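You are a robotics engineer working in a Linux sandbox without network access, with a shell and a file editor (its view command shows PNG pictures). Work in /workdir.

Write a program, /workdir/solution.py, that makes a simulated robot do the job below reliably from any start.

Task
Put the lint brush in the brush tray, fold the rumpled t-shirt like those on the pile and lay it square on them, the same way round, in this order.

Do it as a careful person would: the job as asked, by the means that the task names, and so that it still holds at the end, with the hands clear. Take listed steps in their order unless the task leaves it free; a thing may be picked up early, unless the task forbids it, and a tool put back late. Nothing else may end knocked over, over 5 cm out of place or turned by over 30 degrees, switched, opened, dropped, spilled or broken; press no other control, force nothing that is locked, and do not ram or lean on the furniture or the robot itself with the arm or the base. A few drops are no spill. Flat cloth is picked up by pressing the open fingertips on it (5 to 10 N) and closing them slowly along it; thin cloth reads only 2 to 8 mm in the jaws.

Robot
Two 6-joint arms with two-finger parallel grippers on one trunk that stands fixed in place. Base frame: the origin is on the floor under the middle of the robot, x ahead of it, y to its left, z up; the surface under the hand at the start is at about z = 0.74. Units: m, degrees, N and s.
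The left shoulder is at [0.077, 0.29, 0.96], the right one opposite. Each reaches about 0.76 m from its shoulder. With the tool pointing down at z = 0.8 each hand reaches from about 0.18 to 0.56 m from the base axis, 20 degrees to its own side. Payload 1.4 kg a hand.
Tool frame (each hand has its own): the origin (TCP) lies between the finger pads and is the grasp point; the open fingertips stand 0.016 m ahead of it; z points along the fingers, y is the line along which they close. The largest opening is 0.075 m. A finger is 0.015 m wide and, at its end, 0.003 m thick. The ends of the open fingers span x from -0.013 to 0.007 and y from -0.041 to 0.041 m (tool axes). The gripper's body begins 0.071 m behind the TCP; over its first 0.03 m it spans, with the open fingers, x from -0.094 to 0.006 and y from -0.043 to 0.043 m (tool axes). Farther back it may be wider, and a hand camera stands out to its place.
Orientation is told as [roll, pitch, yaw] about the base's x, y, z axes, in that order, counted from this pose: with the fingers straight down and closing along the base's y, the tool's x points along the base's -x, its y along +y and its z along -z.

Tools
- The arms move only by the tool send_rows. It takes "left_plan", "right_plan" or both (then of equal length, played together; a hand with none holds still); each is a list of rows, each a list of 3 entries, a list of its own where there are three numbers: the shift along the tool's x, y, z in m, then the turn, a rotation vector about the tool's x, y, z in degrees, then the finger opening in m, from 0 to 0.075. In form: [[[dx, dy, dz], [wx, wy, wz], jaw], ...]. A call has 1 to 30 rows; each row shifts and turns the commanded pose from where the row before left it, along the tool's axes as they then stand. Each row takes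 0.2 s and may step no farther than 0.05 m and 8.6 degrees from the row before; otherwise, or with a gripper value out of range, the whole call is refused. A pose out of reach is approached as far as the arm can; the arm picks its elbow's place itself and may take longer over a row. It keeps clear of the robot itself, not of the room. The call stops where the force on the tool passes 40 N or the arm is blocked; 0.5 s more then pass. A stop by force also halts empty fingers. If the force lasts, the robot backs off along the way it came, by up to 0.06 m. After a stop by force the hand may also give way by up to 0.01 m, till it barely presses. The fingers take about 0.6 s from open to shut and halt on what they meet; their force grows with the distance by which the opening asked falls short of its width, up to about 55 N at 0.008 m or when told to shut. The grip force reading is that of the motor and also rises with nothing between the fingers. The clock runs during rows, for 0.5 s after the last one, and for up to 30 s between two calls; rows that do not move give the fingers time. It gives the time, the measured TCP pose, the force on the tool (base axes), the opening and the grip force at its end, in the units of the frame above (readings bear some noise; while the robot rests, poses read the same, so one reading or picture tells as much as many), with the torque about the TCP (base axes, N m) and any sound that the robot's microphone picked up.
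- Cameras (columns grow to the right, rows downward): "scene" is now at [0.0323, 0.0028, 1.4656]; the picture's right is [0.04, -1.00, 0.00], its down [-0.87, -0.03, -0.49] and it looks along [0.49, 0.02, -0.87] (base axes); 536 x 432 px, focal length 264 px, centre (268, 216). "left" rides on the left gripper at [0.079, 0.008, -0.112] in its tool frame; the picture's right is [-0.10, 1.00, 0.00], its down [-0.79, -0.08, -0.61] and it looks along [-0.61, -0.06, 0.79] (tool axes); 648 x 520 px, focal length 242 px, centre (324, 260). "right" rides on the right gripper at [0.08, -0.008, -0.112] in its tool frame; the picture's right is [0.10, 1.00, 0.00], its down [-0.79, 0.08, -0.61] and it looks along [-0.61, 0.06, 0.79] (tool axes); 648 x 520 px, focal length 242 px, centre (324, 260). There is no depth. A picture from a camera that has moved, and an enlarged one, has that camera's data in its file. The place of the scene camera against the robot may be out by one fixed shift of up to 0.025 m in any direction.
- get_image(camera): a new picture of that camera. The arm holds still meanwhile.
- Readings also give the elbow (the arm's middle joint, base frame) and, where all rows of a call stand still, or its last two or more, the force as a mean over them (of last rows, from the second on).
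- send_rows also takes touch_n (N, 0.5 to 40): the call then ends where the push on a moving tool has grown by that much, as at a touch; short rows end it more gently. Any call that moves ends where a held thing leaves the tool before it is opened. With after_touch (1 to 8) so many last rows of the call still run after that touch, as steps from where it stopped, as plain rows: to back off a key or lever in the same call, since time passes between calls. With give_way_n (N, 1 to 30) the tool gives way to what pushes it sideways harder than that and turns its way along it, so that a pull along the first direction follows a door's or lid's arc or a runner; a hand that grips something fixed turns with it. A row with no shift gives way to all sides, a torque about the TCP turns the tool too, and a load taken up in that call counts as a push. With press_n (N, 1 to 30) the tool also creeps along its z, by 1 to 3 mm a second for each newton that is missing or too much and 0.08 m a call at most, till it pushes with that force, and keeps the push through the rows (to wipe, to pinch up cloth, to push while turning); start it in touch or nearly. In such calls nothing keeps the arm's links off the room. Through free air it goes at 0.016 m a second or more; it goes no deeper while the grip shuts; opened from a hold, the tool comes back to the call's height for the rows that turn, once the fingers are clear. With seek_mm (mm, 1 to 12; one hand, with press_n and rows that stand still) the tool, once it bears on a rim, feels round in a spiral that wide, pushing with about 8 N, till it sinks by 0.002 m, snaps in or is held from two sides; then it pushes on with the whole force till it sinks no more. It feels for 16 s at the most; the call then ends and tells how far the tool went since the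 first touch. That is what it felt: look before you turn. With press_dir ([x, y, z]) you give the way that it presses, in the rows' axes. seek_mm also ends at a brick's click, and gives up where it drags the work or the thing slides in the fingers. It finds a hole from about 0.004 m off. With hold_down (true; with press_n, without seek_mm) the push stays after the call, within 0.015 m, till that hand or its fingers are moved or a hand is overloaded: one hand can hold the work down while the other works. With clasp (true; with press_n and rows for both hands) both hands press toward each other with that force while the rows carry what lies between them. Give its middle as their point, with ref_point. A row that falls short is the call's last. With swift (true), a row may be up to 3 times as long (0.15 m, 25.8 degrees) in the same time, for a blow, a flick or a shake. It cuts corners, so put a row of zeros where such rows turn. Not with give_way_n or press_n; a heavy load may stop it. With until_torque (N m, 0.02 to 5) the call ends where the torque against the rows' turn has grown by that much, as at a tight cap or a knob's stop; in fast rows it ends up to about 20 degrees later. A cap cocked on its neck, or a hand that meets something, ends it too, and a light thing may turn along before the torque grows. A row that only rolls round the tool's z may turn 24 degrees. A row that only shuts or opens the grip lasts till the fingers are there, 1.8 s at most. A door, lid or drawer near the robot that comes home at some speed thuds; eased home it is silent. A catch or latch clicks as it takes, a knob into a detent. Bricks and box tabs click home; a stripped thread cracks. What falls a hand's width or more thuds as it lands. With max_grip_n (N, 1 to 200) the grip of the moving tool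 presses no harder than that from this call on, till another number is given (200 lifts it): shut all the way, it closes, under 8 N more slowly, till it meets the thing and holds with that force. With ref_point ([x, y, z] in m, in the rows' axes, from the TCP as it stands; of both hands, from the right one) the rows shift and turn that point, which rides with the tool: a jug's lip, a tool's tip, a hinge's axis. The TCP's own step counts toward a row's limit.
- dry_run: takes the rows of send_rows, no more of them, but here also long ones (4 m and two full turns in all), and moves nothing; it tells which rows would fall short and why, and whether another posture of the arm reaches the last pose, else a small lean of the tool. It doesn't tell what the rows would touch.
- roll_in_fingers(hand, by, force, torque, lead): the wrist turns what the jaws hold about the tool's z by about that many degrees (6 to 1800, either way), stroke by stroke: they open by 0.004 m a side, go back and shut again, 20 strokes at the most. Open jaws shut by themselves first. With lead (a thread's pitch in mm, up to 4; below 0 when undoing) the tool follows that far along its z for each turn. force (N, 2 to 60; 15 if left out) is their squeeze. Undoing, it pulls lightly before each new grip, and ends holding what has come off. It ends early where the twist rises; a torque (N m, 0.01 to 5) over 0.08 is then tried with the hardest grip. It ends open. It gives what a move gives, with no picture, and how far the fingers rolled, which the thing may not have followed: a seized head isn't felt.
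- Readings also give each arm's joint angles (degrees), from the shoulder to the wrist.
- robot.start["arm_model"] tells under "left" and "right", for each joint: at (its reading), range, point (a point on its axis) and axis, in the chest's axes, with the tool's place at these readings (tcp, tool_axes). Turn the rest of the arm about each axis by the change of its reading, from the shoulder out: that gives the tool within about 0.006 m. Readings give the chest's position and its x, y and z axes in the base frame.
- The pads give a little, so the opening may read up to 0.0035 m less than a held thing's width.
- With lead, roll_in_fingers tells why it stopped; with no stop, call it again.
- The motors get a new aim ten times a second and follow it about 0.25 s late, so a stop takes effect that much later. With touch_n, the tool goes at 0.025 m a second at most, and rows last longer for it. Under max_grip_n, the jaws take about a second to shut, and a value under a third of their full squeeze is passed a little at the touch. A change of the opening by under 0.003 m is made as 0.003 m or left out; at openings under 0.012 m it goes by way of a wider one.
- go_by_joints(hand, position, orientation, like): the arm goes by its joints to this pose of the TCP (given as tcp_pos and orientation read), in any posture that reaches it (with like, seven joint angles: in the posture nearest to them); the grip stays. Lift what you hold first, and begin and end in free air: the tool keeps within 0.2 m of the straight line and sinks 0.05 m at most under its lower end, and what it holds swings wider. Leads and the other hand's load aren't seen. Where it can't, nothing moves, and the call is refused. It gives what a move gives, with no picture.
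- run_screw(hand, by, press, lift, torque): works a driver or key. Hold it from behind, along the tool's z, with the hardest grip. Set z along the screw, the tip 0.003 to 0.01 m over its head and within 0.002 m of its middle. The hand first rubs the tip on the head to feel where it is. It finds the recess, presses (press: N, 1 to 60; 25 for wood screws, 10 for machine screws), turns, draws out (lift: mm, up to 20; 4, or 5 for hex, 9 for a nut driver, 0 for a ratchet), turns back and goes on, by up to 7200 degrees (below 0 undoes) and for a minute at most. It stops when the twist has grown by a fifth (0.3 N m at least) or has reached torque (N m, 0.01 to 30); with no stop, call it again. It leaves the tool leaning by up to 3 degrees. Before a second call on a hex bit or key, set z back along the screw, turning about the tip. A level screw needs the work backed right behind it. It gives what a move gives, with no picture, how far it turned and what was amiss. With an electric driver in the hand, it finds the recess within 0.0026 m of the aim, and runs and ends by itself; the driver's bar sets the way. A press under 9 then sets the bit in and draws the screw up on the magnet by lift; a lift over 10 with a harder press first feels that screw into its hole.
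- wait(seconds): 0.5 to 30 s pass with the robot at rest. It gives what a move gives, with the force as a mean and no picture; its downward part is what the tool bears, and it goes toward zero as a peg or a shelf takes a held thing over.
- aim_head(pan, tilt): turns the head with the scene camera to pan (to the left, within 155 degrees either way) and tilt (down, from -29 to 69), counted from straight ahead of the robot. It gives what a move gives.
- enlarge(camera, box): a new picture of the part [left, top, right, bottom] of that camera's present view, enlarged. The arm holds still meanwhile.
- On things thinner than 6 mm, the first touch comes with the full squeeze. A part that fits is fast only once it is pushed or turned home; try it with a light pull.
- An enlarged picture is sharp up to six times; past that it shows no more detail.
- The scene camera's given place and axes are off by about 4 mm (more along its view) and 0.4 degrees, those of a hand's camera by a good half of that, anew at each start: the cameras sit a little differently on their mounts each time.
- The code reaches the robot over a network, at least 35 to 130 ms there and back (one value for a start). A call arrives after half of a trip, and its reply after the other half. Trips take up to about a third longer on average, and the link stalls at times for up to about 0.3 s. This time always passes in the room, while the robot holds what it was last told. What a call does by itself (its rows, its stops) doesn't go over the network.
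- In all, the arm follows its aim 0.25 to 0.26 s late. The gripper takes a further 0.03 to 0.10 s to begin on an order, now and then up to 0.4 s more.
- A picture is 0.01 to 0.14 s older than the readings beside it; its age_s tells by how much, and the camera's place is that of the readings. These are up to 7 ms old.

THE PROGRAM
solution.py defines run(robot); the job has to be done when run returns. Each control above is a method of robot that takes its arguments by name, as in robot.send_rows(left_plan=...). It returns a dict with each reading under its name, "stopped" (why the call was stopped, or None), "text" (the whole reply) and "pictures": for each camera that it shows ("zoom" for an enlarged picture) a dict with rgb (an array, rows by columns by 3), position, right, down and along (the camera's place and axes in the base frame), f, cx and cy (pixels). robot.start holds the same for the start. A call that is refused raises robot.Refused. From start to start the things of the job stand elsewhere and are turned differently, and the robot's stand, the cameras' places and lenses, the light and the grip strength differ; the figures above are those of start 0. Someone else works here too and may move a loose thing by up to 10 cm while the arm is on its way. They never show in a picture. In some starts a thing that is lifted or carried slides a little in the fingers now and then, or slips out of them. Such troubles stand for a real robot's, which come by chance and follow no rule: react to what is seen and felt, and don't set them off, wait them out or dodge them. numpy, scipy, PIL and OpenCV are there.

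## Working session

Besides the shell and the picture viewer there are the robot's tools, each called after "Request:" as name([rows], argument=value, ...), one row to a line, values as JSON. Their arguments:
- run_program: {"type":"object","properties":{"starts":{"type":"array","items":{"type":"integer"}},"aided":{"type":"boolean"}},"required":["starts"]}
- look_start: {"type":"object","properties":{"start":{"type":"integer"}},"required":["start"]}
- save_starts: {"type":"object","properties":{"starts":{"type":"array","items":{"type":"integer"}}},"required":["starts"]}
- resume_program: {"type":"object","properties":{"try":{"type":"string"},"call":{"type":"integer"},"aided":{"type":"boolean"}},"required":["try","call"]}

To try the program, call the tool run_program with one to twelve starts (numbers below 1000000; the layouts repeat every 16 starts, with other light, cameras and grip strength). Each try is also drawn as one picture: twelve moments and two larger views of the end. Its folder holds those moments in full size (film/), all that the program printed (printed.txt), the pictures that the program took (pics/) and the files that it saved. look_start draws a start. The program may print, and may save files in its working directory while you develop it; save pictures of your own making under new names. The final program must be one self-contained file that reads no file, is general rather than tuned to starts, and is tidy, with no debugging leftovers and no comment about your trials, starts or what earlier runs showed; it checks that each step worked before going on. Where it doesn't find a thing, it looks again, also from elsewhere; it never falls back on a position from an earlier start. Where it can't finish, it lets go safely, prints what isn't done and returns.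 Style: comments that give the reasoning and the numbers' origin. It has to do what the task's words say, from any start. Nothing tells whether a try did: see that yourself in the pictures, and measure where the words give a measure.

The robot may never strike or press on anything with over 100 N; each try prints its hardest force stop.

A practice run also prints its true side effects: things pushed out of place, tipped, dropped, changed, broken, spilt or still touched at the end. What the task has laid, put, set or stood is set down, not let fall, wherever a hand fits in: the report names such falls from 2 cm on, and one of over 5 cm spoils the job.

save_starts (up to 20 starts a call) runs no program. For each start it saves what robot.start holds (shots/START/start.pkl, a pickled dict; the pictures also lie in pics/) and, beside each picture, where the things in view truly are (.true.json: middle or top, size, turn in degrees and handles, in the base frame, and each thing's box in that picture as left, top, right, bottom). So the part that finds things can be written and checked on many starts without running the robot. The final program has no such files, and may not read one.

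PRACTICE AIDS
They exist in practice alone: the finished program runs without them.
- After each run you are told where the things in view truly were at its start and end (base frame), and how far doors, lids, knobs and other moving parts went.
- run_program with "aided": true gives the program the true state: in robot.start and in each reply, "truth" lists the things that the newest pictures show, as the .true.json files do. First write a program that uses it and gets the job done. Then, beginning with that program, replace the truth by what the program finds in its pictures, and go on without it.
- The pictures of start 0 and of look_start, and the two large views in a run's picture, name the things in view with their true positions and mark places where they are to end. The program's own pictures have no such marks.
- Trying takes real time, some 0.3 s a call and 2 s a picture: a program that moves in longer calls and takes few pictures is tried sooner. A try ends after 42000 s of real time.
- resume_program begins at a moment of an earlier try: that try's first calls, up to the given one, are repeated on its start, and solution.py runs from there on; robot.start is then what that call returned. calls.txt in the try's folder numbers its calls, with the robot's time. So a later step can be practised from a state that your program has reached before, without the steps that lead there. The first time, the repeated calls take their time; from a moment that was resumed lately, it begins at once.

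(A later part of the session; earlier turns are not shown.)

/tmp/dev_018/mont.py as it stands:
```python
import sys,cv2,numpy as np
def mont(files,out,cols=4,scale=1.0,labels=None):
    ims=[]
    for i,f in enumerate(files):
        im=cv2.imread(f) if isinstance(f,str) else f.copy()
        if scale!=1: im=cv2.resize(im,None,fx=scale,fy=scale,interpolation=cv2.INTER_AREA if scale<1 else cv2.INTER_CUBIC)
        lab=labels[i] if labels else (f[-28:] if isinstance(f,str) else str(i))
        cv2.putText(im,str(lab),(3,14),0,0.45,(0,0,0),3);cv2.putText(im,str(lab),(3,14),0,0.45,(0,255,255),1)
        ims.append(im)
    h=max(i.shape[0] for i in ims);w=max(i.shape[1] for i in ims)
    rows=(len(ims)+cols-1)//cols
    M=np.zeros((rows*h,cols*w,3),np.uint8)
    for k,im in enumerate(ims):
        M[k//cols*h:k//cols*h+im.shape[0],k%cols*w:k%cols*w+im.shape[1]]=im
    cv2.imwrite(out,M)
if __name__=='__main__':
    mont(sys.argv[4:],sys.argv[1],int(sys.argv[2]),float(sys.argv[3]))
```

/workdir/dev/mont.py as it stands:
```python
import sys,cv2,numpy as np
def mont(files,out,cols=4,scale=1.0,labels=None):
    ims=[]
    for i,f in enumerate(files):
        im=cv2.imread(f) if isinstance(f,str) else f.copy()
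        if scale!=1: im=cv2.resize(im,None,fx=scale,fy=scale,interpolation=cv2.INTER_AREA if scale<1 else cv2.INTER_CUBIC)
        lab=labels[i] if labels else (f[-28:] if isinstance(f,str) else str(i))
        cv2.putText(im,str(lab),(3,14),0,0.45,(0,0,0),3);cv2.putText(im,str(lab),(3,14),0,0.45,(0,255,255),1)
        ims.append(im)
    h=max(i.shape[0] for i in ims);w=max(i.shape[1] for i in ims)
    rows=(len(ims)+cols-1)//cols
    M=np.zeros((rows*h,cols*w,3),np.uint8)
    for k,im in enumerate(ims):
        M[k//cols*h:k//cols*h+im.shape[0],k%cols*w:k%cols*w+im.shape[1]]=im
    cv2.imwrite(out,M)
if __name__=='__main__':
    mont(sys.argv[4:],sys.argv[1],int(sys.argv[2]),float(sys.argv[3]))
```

```bash
cd /workdir; cat dev/brush.py dev/dbg.py dev/lays.py dev/st.py dev/stage.py dev/v.py dev/m.py dev/sim.py; cat /tmp/m1.py
```

```text
from motion import *

GRIP_BACK = 0.036
HANDLE = 0.011
RELAY, RELAY_YAW = np.array([0.325, 0.21]), -5.0


def brush_attitude(body, hand, spot, yaw):
    """Fingers across the handle. The right hand takes it leaned, as it has to be at the far tray, so the brush lands nearly flat."""
    reach = body.reach[hand]
    turns = sorted((yaw, yaw + 180), key=lambda turn: abs(wrap(turn)))
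    options = [attitude(turns[0], lean, turns[0] + 90) for lean in (22, 26, 30) if hand == "right"]
    options += [reach.leaned(spot, attitude(turn), lean) for turn in turns for lean in range(0, 41, 2)]
    for R in options:
        if min(reach.slack(spot, R), reach.slack(spot + 0.04 * UP, R)) > 0.012:
            return R
    raise Trouble("the brush is out of reach")


def grip_brush(body, hand, middle, yaw, on_cloth):
    """Grip the handle just behind the head. Returns the gripped point of its axis, the brush's bearing and the tool's attitude."""
    spot = at(middle - GRIP_BACK * heading(yaw), TABLE)
    R = brush_attitude(body, hand, spot, yaw)
    high = 0.06 if spot[1] > 0.19 else 0.1
    body.must({hand: [(spot + [0.02, 0, 0.17], R, OPEN), (spot + high * UP, R, OPEN)]})
    near = body.glance(hand, middle, TABLE + BRUSH_TOP, 0.16)
    pad = find_pad(near)
    body.robot.log('pad', hand, middle.round(3), round(yaw), pad)
    if pad:
        # A pad that looks too long lies higher than the table: on the shirt or on the pile.
        eye = near.pic["position"][2]
        top = eye - (eye - near.z) * PAD_LENGTH / pad[2]
        top = np.clip(top, near.z, near.z + 0.045) if on_cloth else near.z
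        yaw += wrap(pad[1] - yaw, 180)
        seen = near.lift(pad[0], top) - PAD_TO_MIDDLE * heading(yaw)
        if np.linalg.norm(seen - middle) > 0.045 + top - near.z:
            raise Trouble("the brush has been moved")
        spot = at(seen - GRIP_BACK * heading(yaw), top - BRUSH_TOP)
        R = brush_attitude(body, hand, spot, yaw)
    tip = spot + HANDLE * UP + 0.008 * R[:, 2] + 0.014 * abs(R[2, 1]) * UP
    body.must({hand: [(tip + 0.04 * UP, R, 0.046), (tip, R, None)]}, step=[0.03, 0.015])
    body.settle({hand: tip})
    body.jaws([hand], [0, 0], max_grip_n=40)
    if not 0.015 < body.width(hand) < 0.04:
        raise Trouble("the fingers missed the brush's handle")
    return spot + HANDLE * UP, yaw, R, tip


def carry_brush(body, hand, way, step):
    body.must({hand: way}, step=step)
    if body.width(hand) < 0.012:
        raise Trouble("the brush slipped out of the fingers")


def let_go_brush(body, hand):
    p, R = body.aim[hand]
    body.jaws([hand], [0.042])
    body.go({hand: [(p - 0.045 * R[:, 2] + 0.02 * UP, R, None), (p - 0.1 * R[:, 2] + 0.06 * UP, R, None)]}, step=[0.02, 0.045])


def pass_brush_on(body, middle, yaw, on_cloth):
    """The left hand lays the brush where the right hand, which alone reaches the tray, can take it."""
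    hold, yaw, R, tip = grip_brush(body, "left", middle, yaw, on_cloth)
    turn = wrap(RELAY_YAW - yaw, 180)
    R2 = attitude(RELAY_YAW)
    goal = at(RELAY - GRIP_BACK * heading(yaw + turn), TABLE + 0.004)
    carry_brush(body, "left", [(tip + 0.02 * UP, R, None), (at(goal, tip[2] + 0.02), R2, None), (goal, R2, None)], [0.02, 0.03, 0.012])
    let_go_brush(body, "left")
    body.park(["left"])


def tray_pose(body, tray, hold, yaw, R, tip):
    """Tool pose that lays the held brush along the tray's middle, rolled as little as the reach allows."""
    centre, tray_yaw = tray[:2]
    along = heading(tray_yaw)
    centre = centre - along * np.clip(0.1 * along @ (centre - body.reach["right"].base), -0.012, 0.012)
    for roll in sorted(range(-20, 51, 2), key=abs):
        for head in (tray_yaw, tray_yaw + 180):
            out = head + 90 if heading(head + 90) @ (centre - body.reach["right"].base) > 0 else head - 90
            out += 0.4 * wrap(body.reach["right"].toward(centre) - out)
            turn = tilt(roll, out) @ spin(np.radians(head - yaw) * UP)
            # A rolled head touches the tray's floor with its edge, 0.024 m from the axis.
            goal = at(centre - GRIP_BACK * heading(head), TABLE + 0.006 + HANDLE + 0.02 * abs(np.sin(np.radians(roll)))) + turn @ (tip - hold)
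            R2 = turn @ R
            if min(body.reach["right"].slack(goal + rise * UP, R2) for rise in (0, 0.035)) > 0.012:
                return goal, R2
    raise Trouble("the tray is out of reach")


def tray_offset(body, tray):
    """How far the right hand's camera sees the tray to the side of where the scene camera put it."""
    centre, yaw = tray[:2]
    near = body.glance("right", centre, TABLE + TRAY_RIM * 0.7, 0.2)
    side = heading(yaw + 90)
    # Only the picture above the fingertips is free of the gripper.
    free = near.seen & (project(near.pic, np.dstack([near.xy, np.full(near.seen.shape, near.z)]))[..., 1] < project(near.pic, body.pose("right")[0])[1] - 10)
    along, across = (near.xy - centre) @ heading(yaw), (near.xy - centre) @ side
    band = free & (np.abs(along) < 0.1) & (np.abs(across) < 0.095) & ~near.blue
    dull = opened(band & (near.light < 0.7 * np.percentile(near.light[band], 90)), 0.004)
    if dull.sum() < 500:
        return np.zeros(2)
    low, high = np.percentile(across[dull], [1, 99])
    body.robot.log('tray', round(low, 3), round(high, 3), dull.sum())
    return side * (low + high) / 2 if 0.095 < high - low < 0.145 else np.zeros(2)


def put_in_tray(body, middle, yaw, on_cloth):
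    body.must({"right": (np.array([0.32, -0.1, 0.935]), attitude(20), None)})
    hold, yaw, R, tip = grip_brush(body, "right", middle, yaw, on_cloth)
    tray = find_tray(body.look())
    if tray is None:
        raise Trouble("the tray is not to be seen")
    goal, R2 = tray_pose(body, tray, hold, yaw, R, tip)
    # Low over the rumpled shirt (0.05 m high), so that a brush that slips doesn't fall far.
    half = R @ spin(Rotation.from_matrix(R.T @ R2).as_rotvec() / 2)
    carry_brush(body, "right", [(at(tip, 0.83), R, None), (np.array([0.47, -0.06, 0.85]), half, None),
                                (at(goal - [0.04, 0, 0], 0.84), R2, None), (goal + 0.04 * UP, R2, None)], [0.025, 0.04, 0.04, 0.025])
    goal = goal + at(tray_offset(body, tray), 0)
    body.play(body.tracks({"right": [(goal + 0.025 * UP + body.aim["right"][0] - body.pose("right")[0], R2, None)]}, 0.015))
    body.settle({"right": goal + 0.025 * UP}, tries=1)
    body.play(body.tracks({"right": [(body.aim["right"][0] - 0.027 * UP, None, None)]}, 0.009))
    let_go_brush(body, "right")
    body.park(["right"])


def in_tray(brush, tray):
    """Both ends of the brush (0.185 x 0.048 m) lie within the tray's floor (0.25 x 0.1 m)."""
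    ends = brush[0] + np.outer([-0.085, 0.085], heading(brush[1])) - tray[0]
    return np.all(np.abs(ends @ heading(tray[1])) < 0.125) and np.all(np.abs(ends @ heading(tray[1] + 90)) < [0.042, 0.031])


def stow_brush(body):
    for attempt in range(8):
        plan = body.look()
        brush, tray = find_brush(plan), find_tray(plan)
        body.robot.log('brush', brush, tray)
        try:
            if not brush or not tray:
                raise Trouble("the brush or its tray is not to be seen")
            if in_tray(brush, tray):
                return
            grip = at(brush[0] - GRIP_BACK * heading(brush[1]), TABLE)
            on_cloth = plan.blue[np.linalg.norm(plan.xy - grip[:2], axis=-1) < 0.04].mean() > 0.35
            if grip[1] > 0.19 and (np.linalg.norm(brush[0] - RELAY) > 0.035 or abs(wrap(brush[1] - RELAY_YAW, 180)) > 20):
                pass_brush_on(body, *brush, on_cloth)
            else:
                put_in_tray(body, *brush, on_cloth)
        except Trouble as trouble:
            print("Brush:", trouble)
            body.give_up_hold()
    raise Trouble("the brush is not in its tray")
import sys,time,pickle,json,numpy as np
class Spy:
    """logs every call to log.txt"""
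    def __init__(s,robot):
        s._r=robot;s.Refused=robot.Refused;s.start=dict(robot.start);s.n=0;s.t0=time.time();s.truth=robot.start.get('truth')
        s.f=open('log.txt','w',buffering=1)
        if 'arm_model' not in s.start: s.start['arm_model']=pickle.load(open('/workdir/shots/0/start.pkl','rb'))['arm_model']
        s.body=None
    def log(s,*a): print(*a,file=s.f)
    def shirt(s):
        for t in s.truth or []:
            if t['name']=='cleanroom t-shirt': return t
    def __getattr__(s,name):
        fn=getattr(s._r,name)
        def call(**kw):
            r=fn(**kw);s.n+=1
            if r.get('truth'): s.truth=r['truth']
            o={k:(len(v) if 'plan' in k else v) for k,v in kw.items()}
            s.log(f'#{s.n} {name} {o} t={r.get("clock")} real={time.time()-s.t0:.0f}',*(['STOP',r['stopped']] if r.get('stopped') else []),*[f'!!{k}: {v}' for k,v in r.items() if 'reach' in k or 'sound' in k or 'short' in k])
            if name=='send_rows':
                for h in('left','right'):
                    if h+'_plan' in kw: s.log('     ',h[0],r[h+'_tcp_pos'],r[h+'_orientation'],'F',r[h+'_wrist_force'],'w',r[h+'_width'],'g',r[h+'_gripper_force'])
            if name in('enlarge','get_image') and kw['camera']=='scene' and r.get('truth') and s.shirt():
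                t=s.shirt();s.log('      shirt',t.get('own_corners'),'neck',t.get('neck'),'open',t.get('lies_open'),'top',t.get('top_z'),{k:v for k,v in t.items() if k not in('own_corners','neck','lies_open','top_z','corners','box','name','centre')})
            if name=='enlarge' and r.get('truth'): s.log('      things',[(t['name'][:10],t.get('centre') or t.get('top'),t.get('yaw'),t.get('tilt'),t.get('size')) for t in r['truth'] if t['name']!='cleanroom t-shirt'])
            return r
        return call
def which(robot):
    import os
    return int(os.getcwd().split('start')[-1].split('_')[0])
def state(body,tag):
    pickle.dump(dict(aim=body.aim,jaw=body.jaw,view=body.view,shifts=body.shifts,pile=getattr(body,"pile",None),n=body.robot.n),open(f'state_{tag}.pkl','wb'));body.robot.log('== state',tag,'after call',body.robot.n)
def restore(body,path):
    d=pickle.load(open(path,'rb'));body.aim=d['aim'];body.jaw=d['jaw'];body.view=d["view"];body.shifts=d.get("shifts",[np.array([0,.003])]*3);body.pile=d["pile"]
import sys,glob,re;sys.path.insert(0,'/workdir/dev')
from cloth import *
from top import loadpic
def plan_of(f,z=.745):
    p=loadpic(f);return Plan(dict(p,position=p['position']+np.array([.004,.001,-.013])),z,WORK)
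def states(run,tags):
    for d in sorted(glob.glob(f'/workdir/runs/{run}_start*'),key=lambda d:int(d.split('start')[-1])):
        txt=open(d+'/log.txt').read();z=sorted(glob.glob(d+'/pics/*zoom.png'))
        for m in re.finditer(r'== state (\w+)',txt):
            k=len(re.findall(r'#\d+ enlarge',txt[:m.start()]))
            if m.group(1).rstrip('0123456789') in tags and k<len(z): yield d.split('/')[-1].replace('_start',':'),m.group(1),z[k]
"""st.py out cols res run tags [starts]: top view of the first zoom picture after each named state"""
import sys,glob,re,os
from top import *
from mont import mont
out,cols,res,run,tags=sys.argv[1:6];starts=sys.argv[6:];ims=[];lab=[]
for d in sorted(glob.glob(f'runs/{run}_start*'),key=lambda d:int(d.split('start')[-1])):
    s=d.split('start')[-1]
    if starts and s not in starts: continue
    txt=open(d+'/log.txt').read();z=sorted(glob.glob(d+'/pics/*zoom.png'))
    for tag in tags.split(','):
        m=re.search(r'== state '+tag+r'\b',txt)
        k=len(re.findall(r'#\d+ enlarge',txt[:m.start()])) if m else 999
        if k>=len(z):
            continue
        p=loadpic(z[k]);p['position']=p['position']+[.004,.001,-.013]
        yr=(-.6,-.1) if tag=='done' else (float(os.environ.get('Y0',-.3)),.5)
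        ims.append(top(p,z=.79 if tag=='done' else .745,res=float(res),xr=(.15,float(os.environ.get('X1',.76))),yr=yr));lab.append(f'{s} {tag}')
mont(ims,out,int(cols),1,lab)
"""stage.py run stage... : log lines of the named stages, compact"""
import sys,re,glob
run=sys.argv[1];want=sys.argv[2].split(',');starts=sys.argv[3:]
for d in sorted(glob.glob(f'runs/{run}_start*')):
    if starts and d.split('start')[-1] not in starts: continue
    txt=open(d+'/log.txt').read();parts=re.split(r'== state (\w+).*\n',txt);print('=====',d)
    for body,name in zip(parts[::2],parts[1::2]+['rest']):
        if name not in want: continue
        out=[]
        for l in body.split('\n'):
            if re.match(r'#\d+ (get_image|enlarge)',l) or l.strip().startswith(('shirt','things')) or not l: continue
            l=re.sub(r"\{'(left|right)_plan': (\d+)(, 'right_plan': \d+)?",r'\2',l);l=re.sub(r" real=\d+|'press_dir': \[.*?\], |'|send_rows|\}| hand out of reach, approached as far as the arm can","",l)
            l=re.sub(r'(\.\d{3})\d+',r'\1',l);l=re.sub(r'\[([-\d]+)\.\d, ([-\d]+)\.\d, ([-\d]+)\.\d\]',r'[\1 \2 \3]',l).replace('0.','.').replace(',','')
            if l.startswith('  '): out[-1]+=' |'+l.strip()
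            else: out.append(l)
        print('\n'.join(out))
"""v.py out cols res file... : top views for scene pictures"""
import sys,glob
from top import *
from mont import mont
fs=sys.argv[4:];ims=[]
for f in fs:
    p=loadpic(f)
    if 'zoom' in f or 'scene' in f: p['position']=p['position']+[.004,.001,-.013]
    ims.append(top(p,res=float(sys.argv[3]),xr=(.14,.8),yr=(float(__import__("os").environ.get("Y0",-.62)),.52)))
mont(ims,sys.argv[1],int(sys.argv[2]),1,[f.replace('runs/','').replace('/pics','') for f in fs])
"""m.py out cols height file... : montage with a common height"""
import sys,cv2
from mont import mont
H=int(sys.argv[3]);fs=sys.argv[4:];ims=[cv2.imread(f) for f in fs]
mont([cv2.resize(i,None,fx=H/i.shape[0],fy=H/i.shape[0],interpolation=cv2.INTER_AREA) for i in ims],sys.argv[1],int(sys.argv[2]),1,[f.replace('runs/','').replace('/pics','') for f in fs])
import sys,os;sys.path.insert(0,'/workdir/dev')
import fake,cloth,dbg,shape,motion
from cloth import *
from top import loadpic
os.makedirs('/tmp/f_start0',exist_ok=True)
Z='/workdir/runs/016_start1/pics/030_zoom.png'
base=loadpic(Z)
def paint(poly):
    """the start picture with the shirt replaced by a polygon"""
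    p=dict(base);im=p['rgb'].copy();q=dict(p,position=p['position']+[.004,.001,-.013])
    P=lambda pts:np.round(project(q,[(x,y,.745) for x,y in pts])).astype(np.int32)
    cv2.fillPoly(im,[P([(.19,.3),(.66,.3),(.66,-.18),(.63,-.25),(.19,-.25)])],[200,185,165]);cv2.fillPoly(im,[P([(x+.012,y) for x,y in poly])],[65,105,145]);p['rgb']=im;return p
DOWNP=[(.215,.435),(.6,.435),(.6,.05),(.66,.02),(.72,-.08),(.5,-.2),(.44,-.225),(.43,-.21),(.36,-.2),(.29,-.21),(.278,-.225),(.215,-.205)]
STRIP=[(.215,.435),(.5,.435),(.5,-.205),(.44,-.225),(.43,-.21),(.36,-.2),(.29,-.21),(.278,-.225),(.215,-.205)]
PLEAT=[(.23,.135),(.51,.135)]+STRIP[2:]
PACK=[(.215,.135),(.5,.135)]+STRIP[2:]
class F(fake.Fake):
    cur=base
    def enlarge(s,**k): return {'pictures':{'zoom':s.cur}}
os.chdir('/tmp/f_start0');f=F([]);r=dbg.Spy(f);b=Body(r);b.face_table();b.park();b.view=loadpic('/workdir/runs/016_start1/pics/002_scene.png')
cloth.sight=lambda plan,near,pile,guess:(guess,0)
g0=Body.glance
def glance(self,hand,xy,z=.745,size=.12):
    p=g0(self,hand,xy,z,size);p.blue[:]=False;return p
Body.glance=glance
pile=Pile(b.look());print(pile.middle,pile.length,pile.width,pile.yaw)
def stage(n,fn,poly=None,**k):
    print('--',n,'from call',f.t)
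    if poly: f.cur=paint(poly)
    return fn(b,pile,**k)
UP1=[(.215,.44),(.6,.435),(.59,.05),(.63,.04),(.69,-.06),(.5,-.19),(.44,-.225),(.43,-.21),(.36,-.2),(.29,-.21),(.278,-.225),(.215,-.205)]
if __name__=='__main__':
    stage('spread',spread);stage('turn',turn_over,UP1);stage('far',fold_far,DOWNP);s=stage('pleat',pleat,STRIP);stage('hem',fold_hem,PLEAT,strip=s);stage('stack',stack,PACK);print(f.now['clock'])
import sys;sys.path.insert(0,'/workdir/dev')
from lays import *
pm=find_pile(plan_of(sorted(glob.glob('/workdir/runs/020_start4/pics/*zoom.png'))[3]))
for run in sys.argv[1:]:
  for d,tag,f in states(run,('down','up','flat')):
    plan=plan_of(f)
    try:
        mask=shirt_mask(plan,pm);s=FarSide(plan,mask);edge=s.edge
        low,high=np.percentile(edge[:,1],[1,99]);p,a=side_line(plan,mask,np.linspace(low+.06,high-.05,25),0);ac=np.array([a[1],-a[0]])
        c=find_collar(edge,-a);inner=~grown(~mask,.012)
        white=inner&~plan.blue
        L=np.log(plan.light);dog=cv2.GaussianBlur(L,(0,0),1.5)-cv2.GaussianBlur(L,(0,0),5)
        zone=~grown(~mask,.025)&((plan.xy-p)@ac>.13)&(plan.xy[...,1]>.1)
        print(d,tag,'area %.3f'%(mask.sum()*4e-6),'skew %.1f'%(bearing(s.axis)-bearing(a)),'wide %.3f'%((s.point-p)@ac),'len %.3f'%np.ptp(edge@a),'collar',c and sorted(round(float((q-p)@ac),3) for q in c[:2]),c and round(wrap(bearing(c[2])-bearing(-a))),'in %.3f'%s.inward,'tip %.3f'%((s.tip-s.point)@s.across),'white',white.sum(),(inner&(dog>.13)).sum(),'rough %.3f'%dog[zone].std())
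    except Exception as e: print(d,tag,repr(e))
```

```bash
cd /workdir; python3 dev/st.py view/a.png 4 0.0019 031 down,up,flat,strip 0 1 2 4; X1=.62 python3 dev/st.py view/b.png 3 0.0015 031 pleat,packet,done; ls runs; ls runs/031_start0 runs/031_start0/film; cat runs/031_start0/printed.txt
```

```text
002_start0
003_start0
004_start0
005_start0
005_start1
005_start2
005_start3
005_start4
005_start5
005_start6
005_start7
006_start0
006_start4
006_start5
007_start0
007_start1
007_start2
007_start3
007_start4
007_start5
008_start0
008_start1
008_start2
008_start3
008_start4
008_start5
009_start0
009_start1
009_start2
009_start3
009_start4
009_start5
010_start0
010_start1
010_start2
010_start3
010_start4
010_start5
011_start2
012_start2
013_start22
013_start38
013_start54
013_start6
013_start70
013_start86
014_start2
015_start22
015_start38
015_start54
015_start6
015_start70
015_start86
016_start0
016_start1
016_start2
016_start3
016_start4
016_start5
017_start1
018_start0
018_start1
018_start2
018_start3
018_start4
018_start5
019_start0
019_start1
019_start2
020_start0
020_start1
020_start2
020_start3
020_start4
020_start5
021_start4
022_start0
022_start1
022_start2
023_start4
024_start4
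025_start4
026_start0
027_start4
028_start4
029_start4
030_start4
031_start0
031_start1
031_start2
031_start3
031_start4
031_start5
runs/031_start0:
calls.txt
film
film.png
log.txt
pics
printed.txt
solution.py
state_brush.pkl
state_done.pkl
state_down.pkl
state_flat.pkl
state_packet.pkl
state_pleat.pkl
state_strip.pkl
state_up.pkl

runs/031_start0/film:
00_0s.png
01_20s.png
02_43s.png
03_70s.png
04_94s.png
05_120s.png
06_142s.png
07_172s.png
08_203s.png
09_256s.png
10_311s.png
11_343s.png
Brush: stopped in row 6 (right hand): the held thing left the tool; the commanded pose is now the measured one
(array([ 0.35751298, -0.22615447]), array([4.41670234e-04, 9.99999902e-01]), np.float64(0.6610000000000006))
```

View /workdir/start0/pics/000_scene.png

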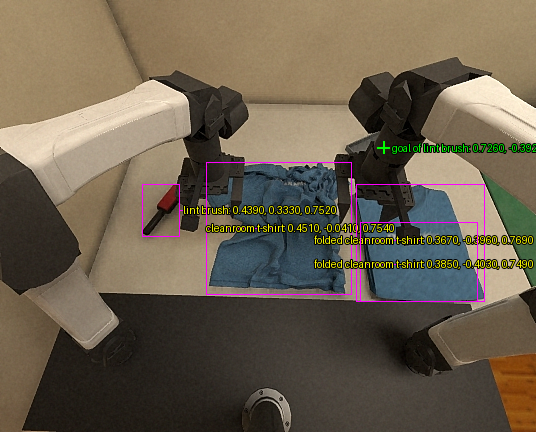

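View /workdir/view/a.png

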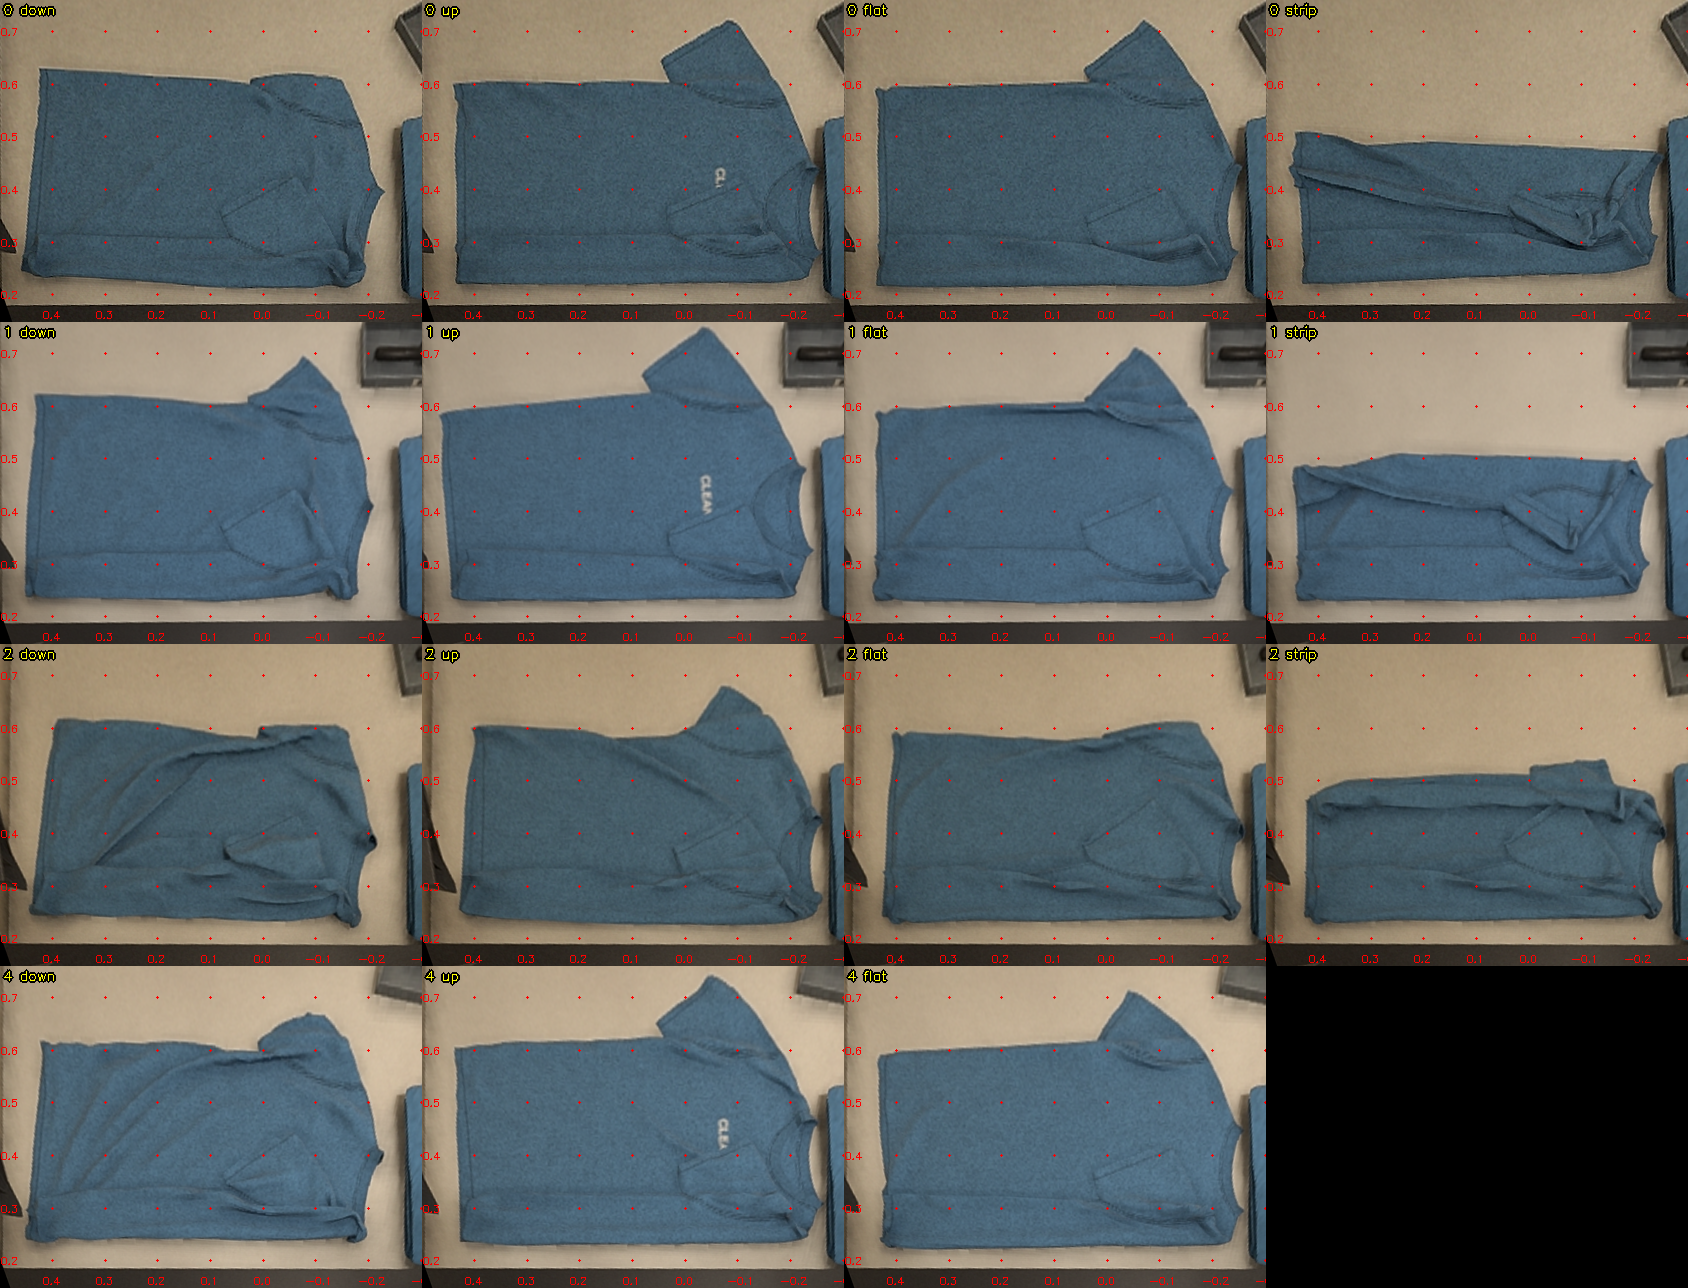

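View /workdir/view/b.png

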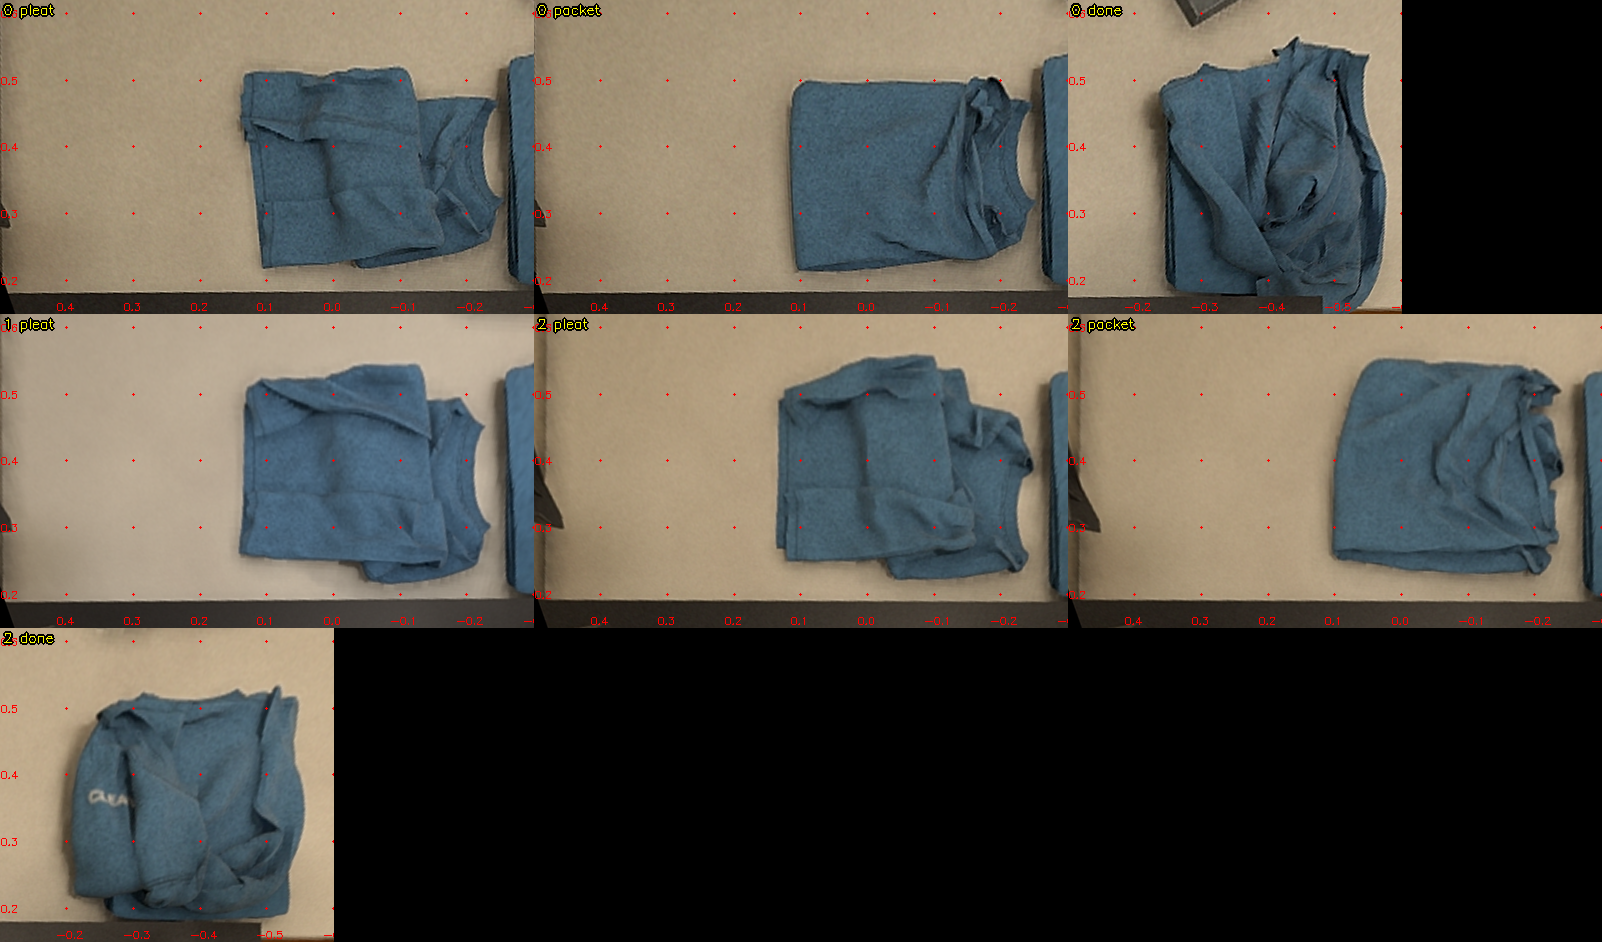

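```bash
cd /workdir; ls runs/024_start4/pics | grep png | tail -22; python3 dev/m.py view/a.png 3 480 runs/024_start4/pics/15[2-9]_*.png; ls runs/031_start0/pics | grep png | tail -22
```

```text
133_zoom.png
135_left.png
143_right.png
152_scene.png
153_left.png
155_left.png
156_right.png
157_scene.png
162_zoom.png
165_left.png
166_right.png
175_right.png
181_right.png
121_right.png
136_scene.png
142_zoom.png
144_left.png
145_right.png
158_zoom.png
161_left.png
162_right.png
172_zoom.png
174_right.png
183_left.png
192_scene.png
197_zoom.png
199_left.png
207_right.png
215_scene.png
217_scene.png
218_right.png
220_scene.png
221_right.png
225_zoom.png
226_zoom.png
```

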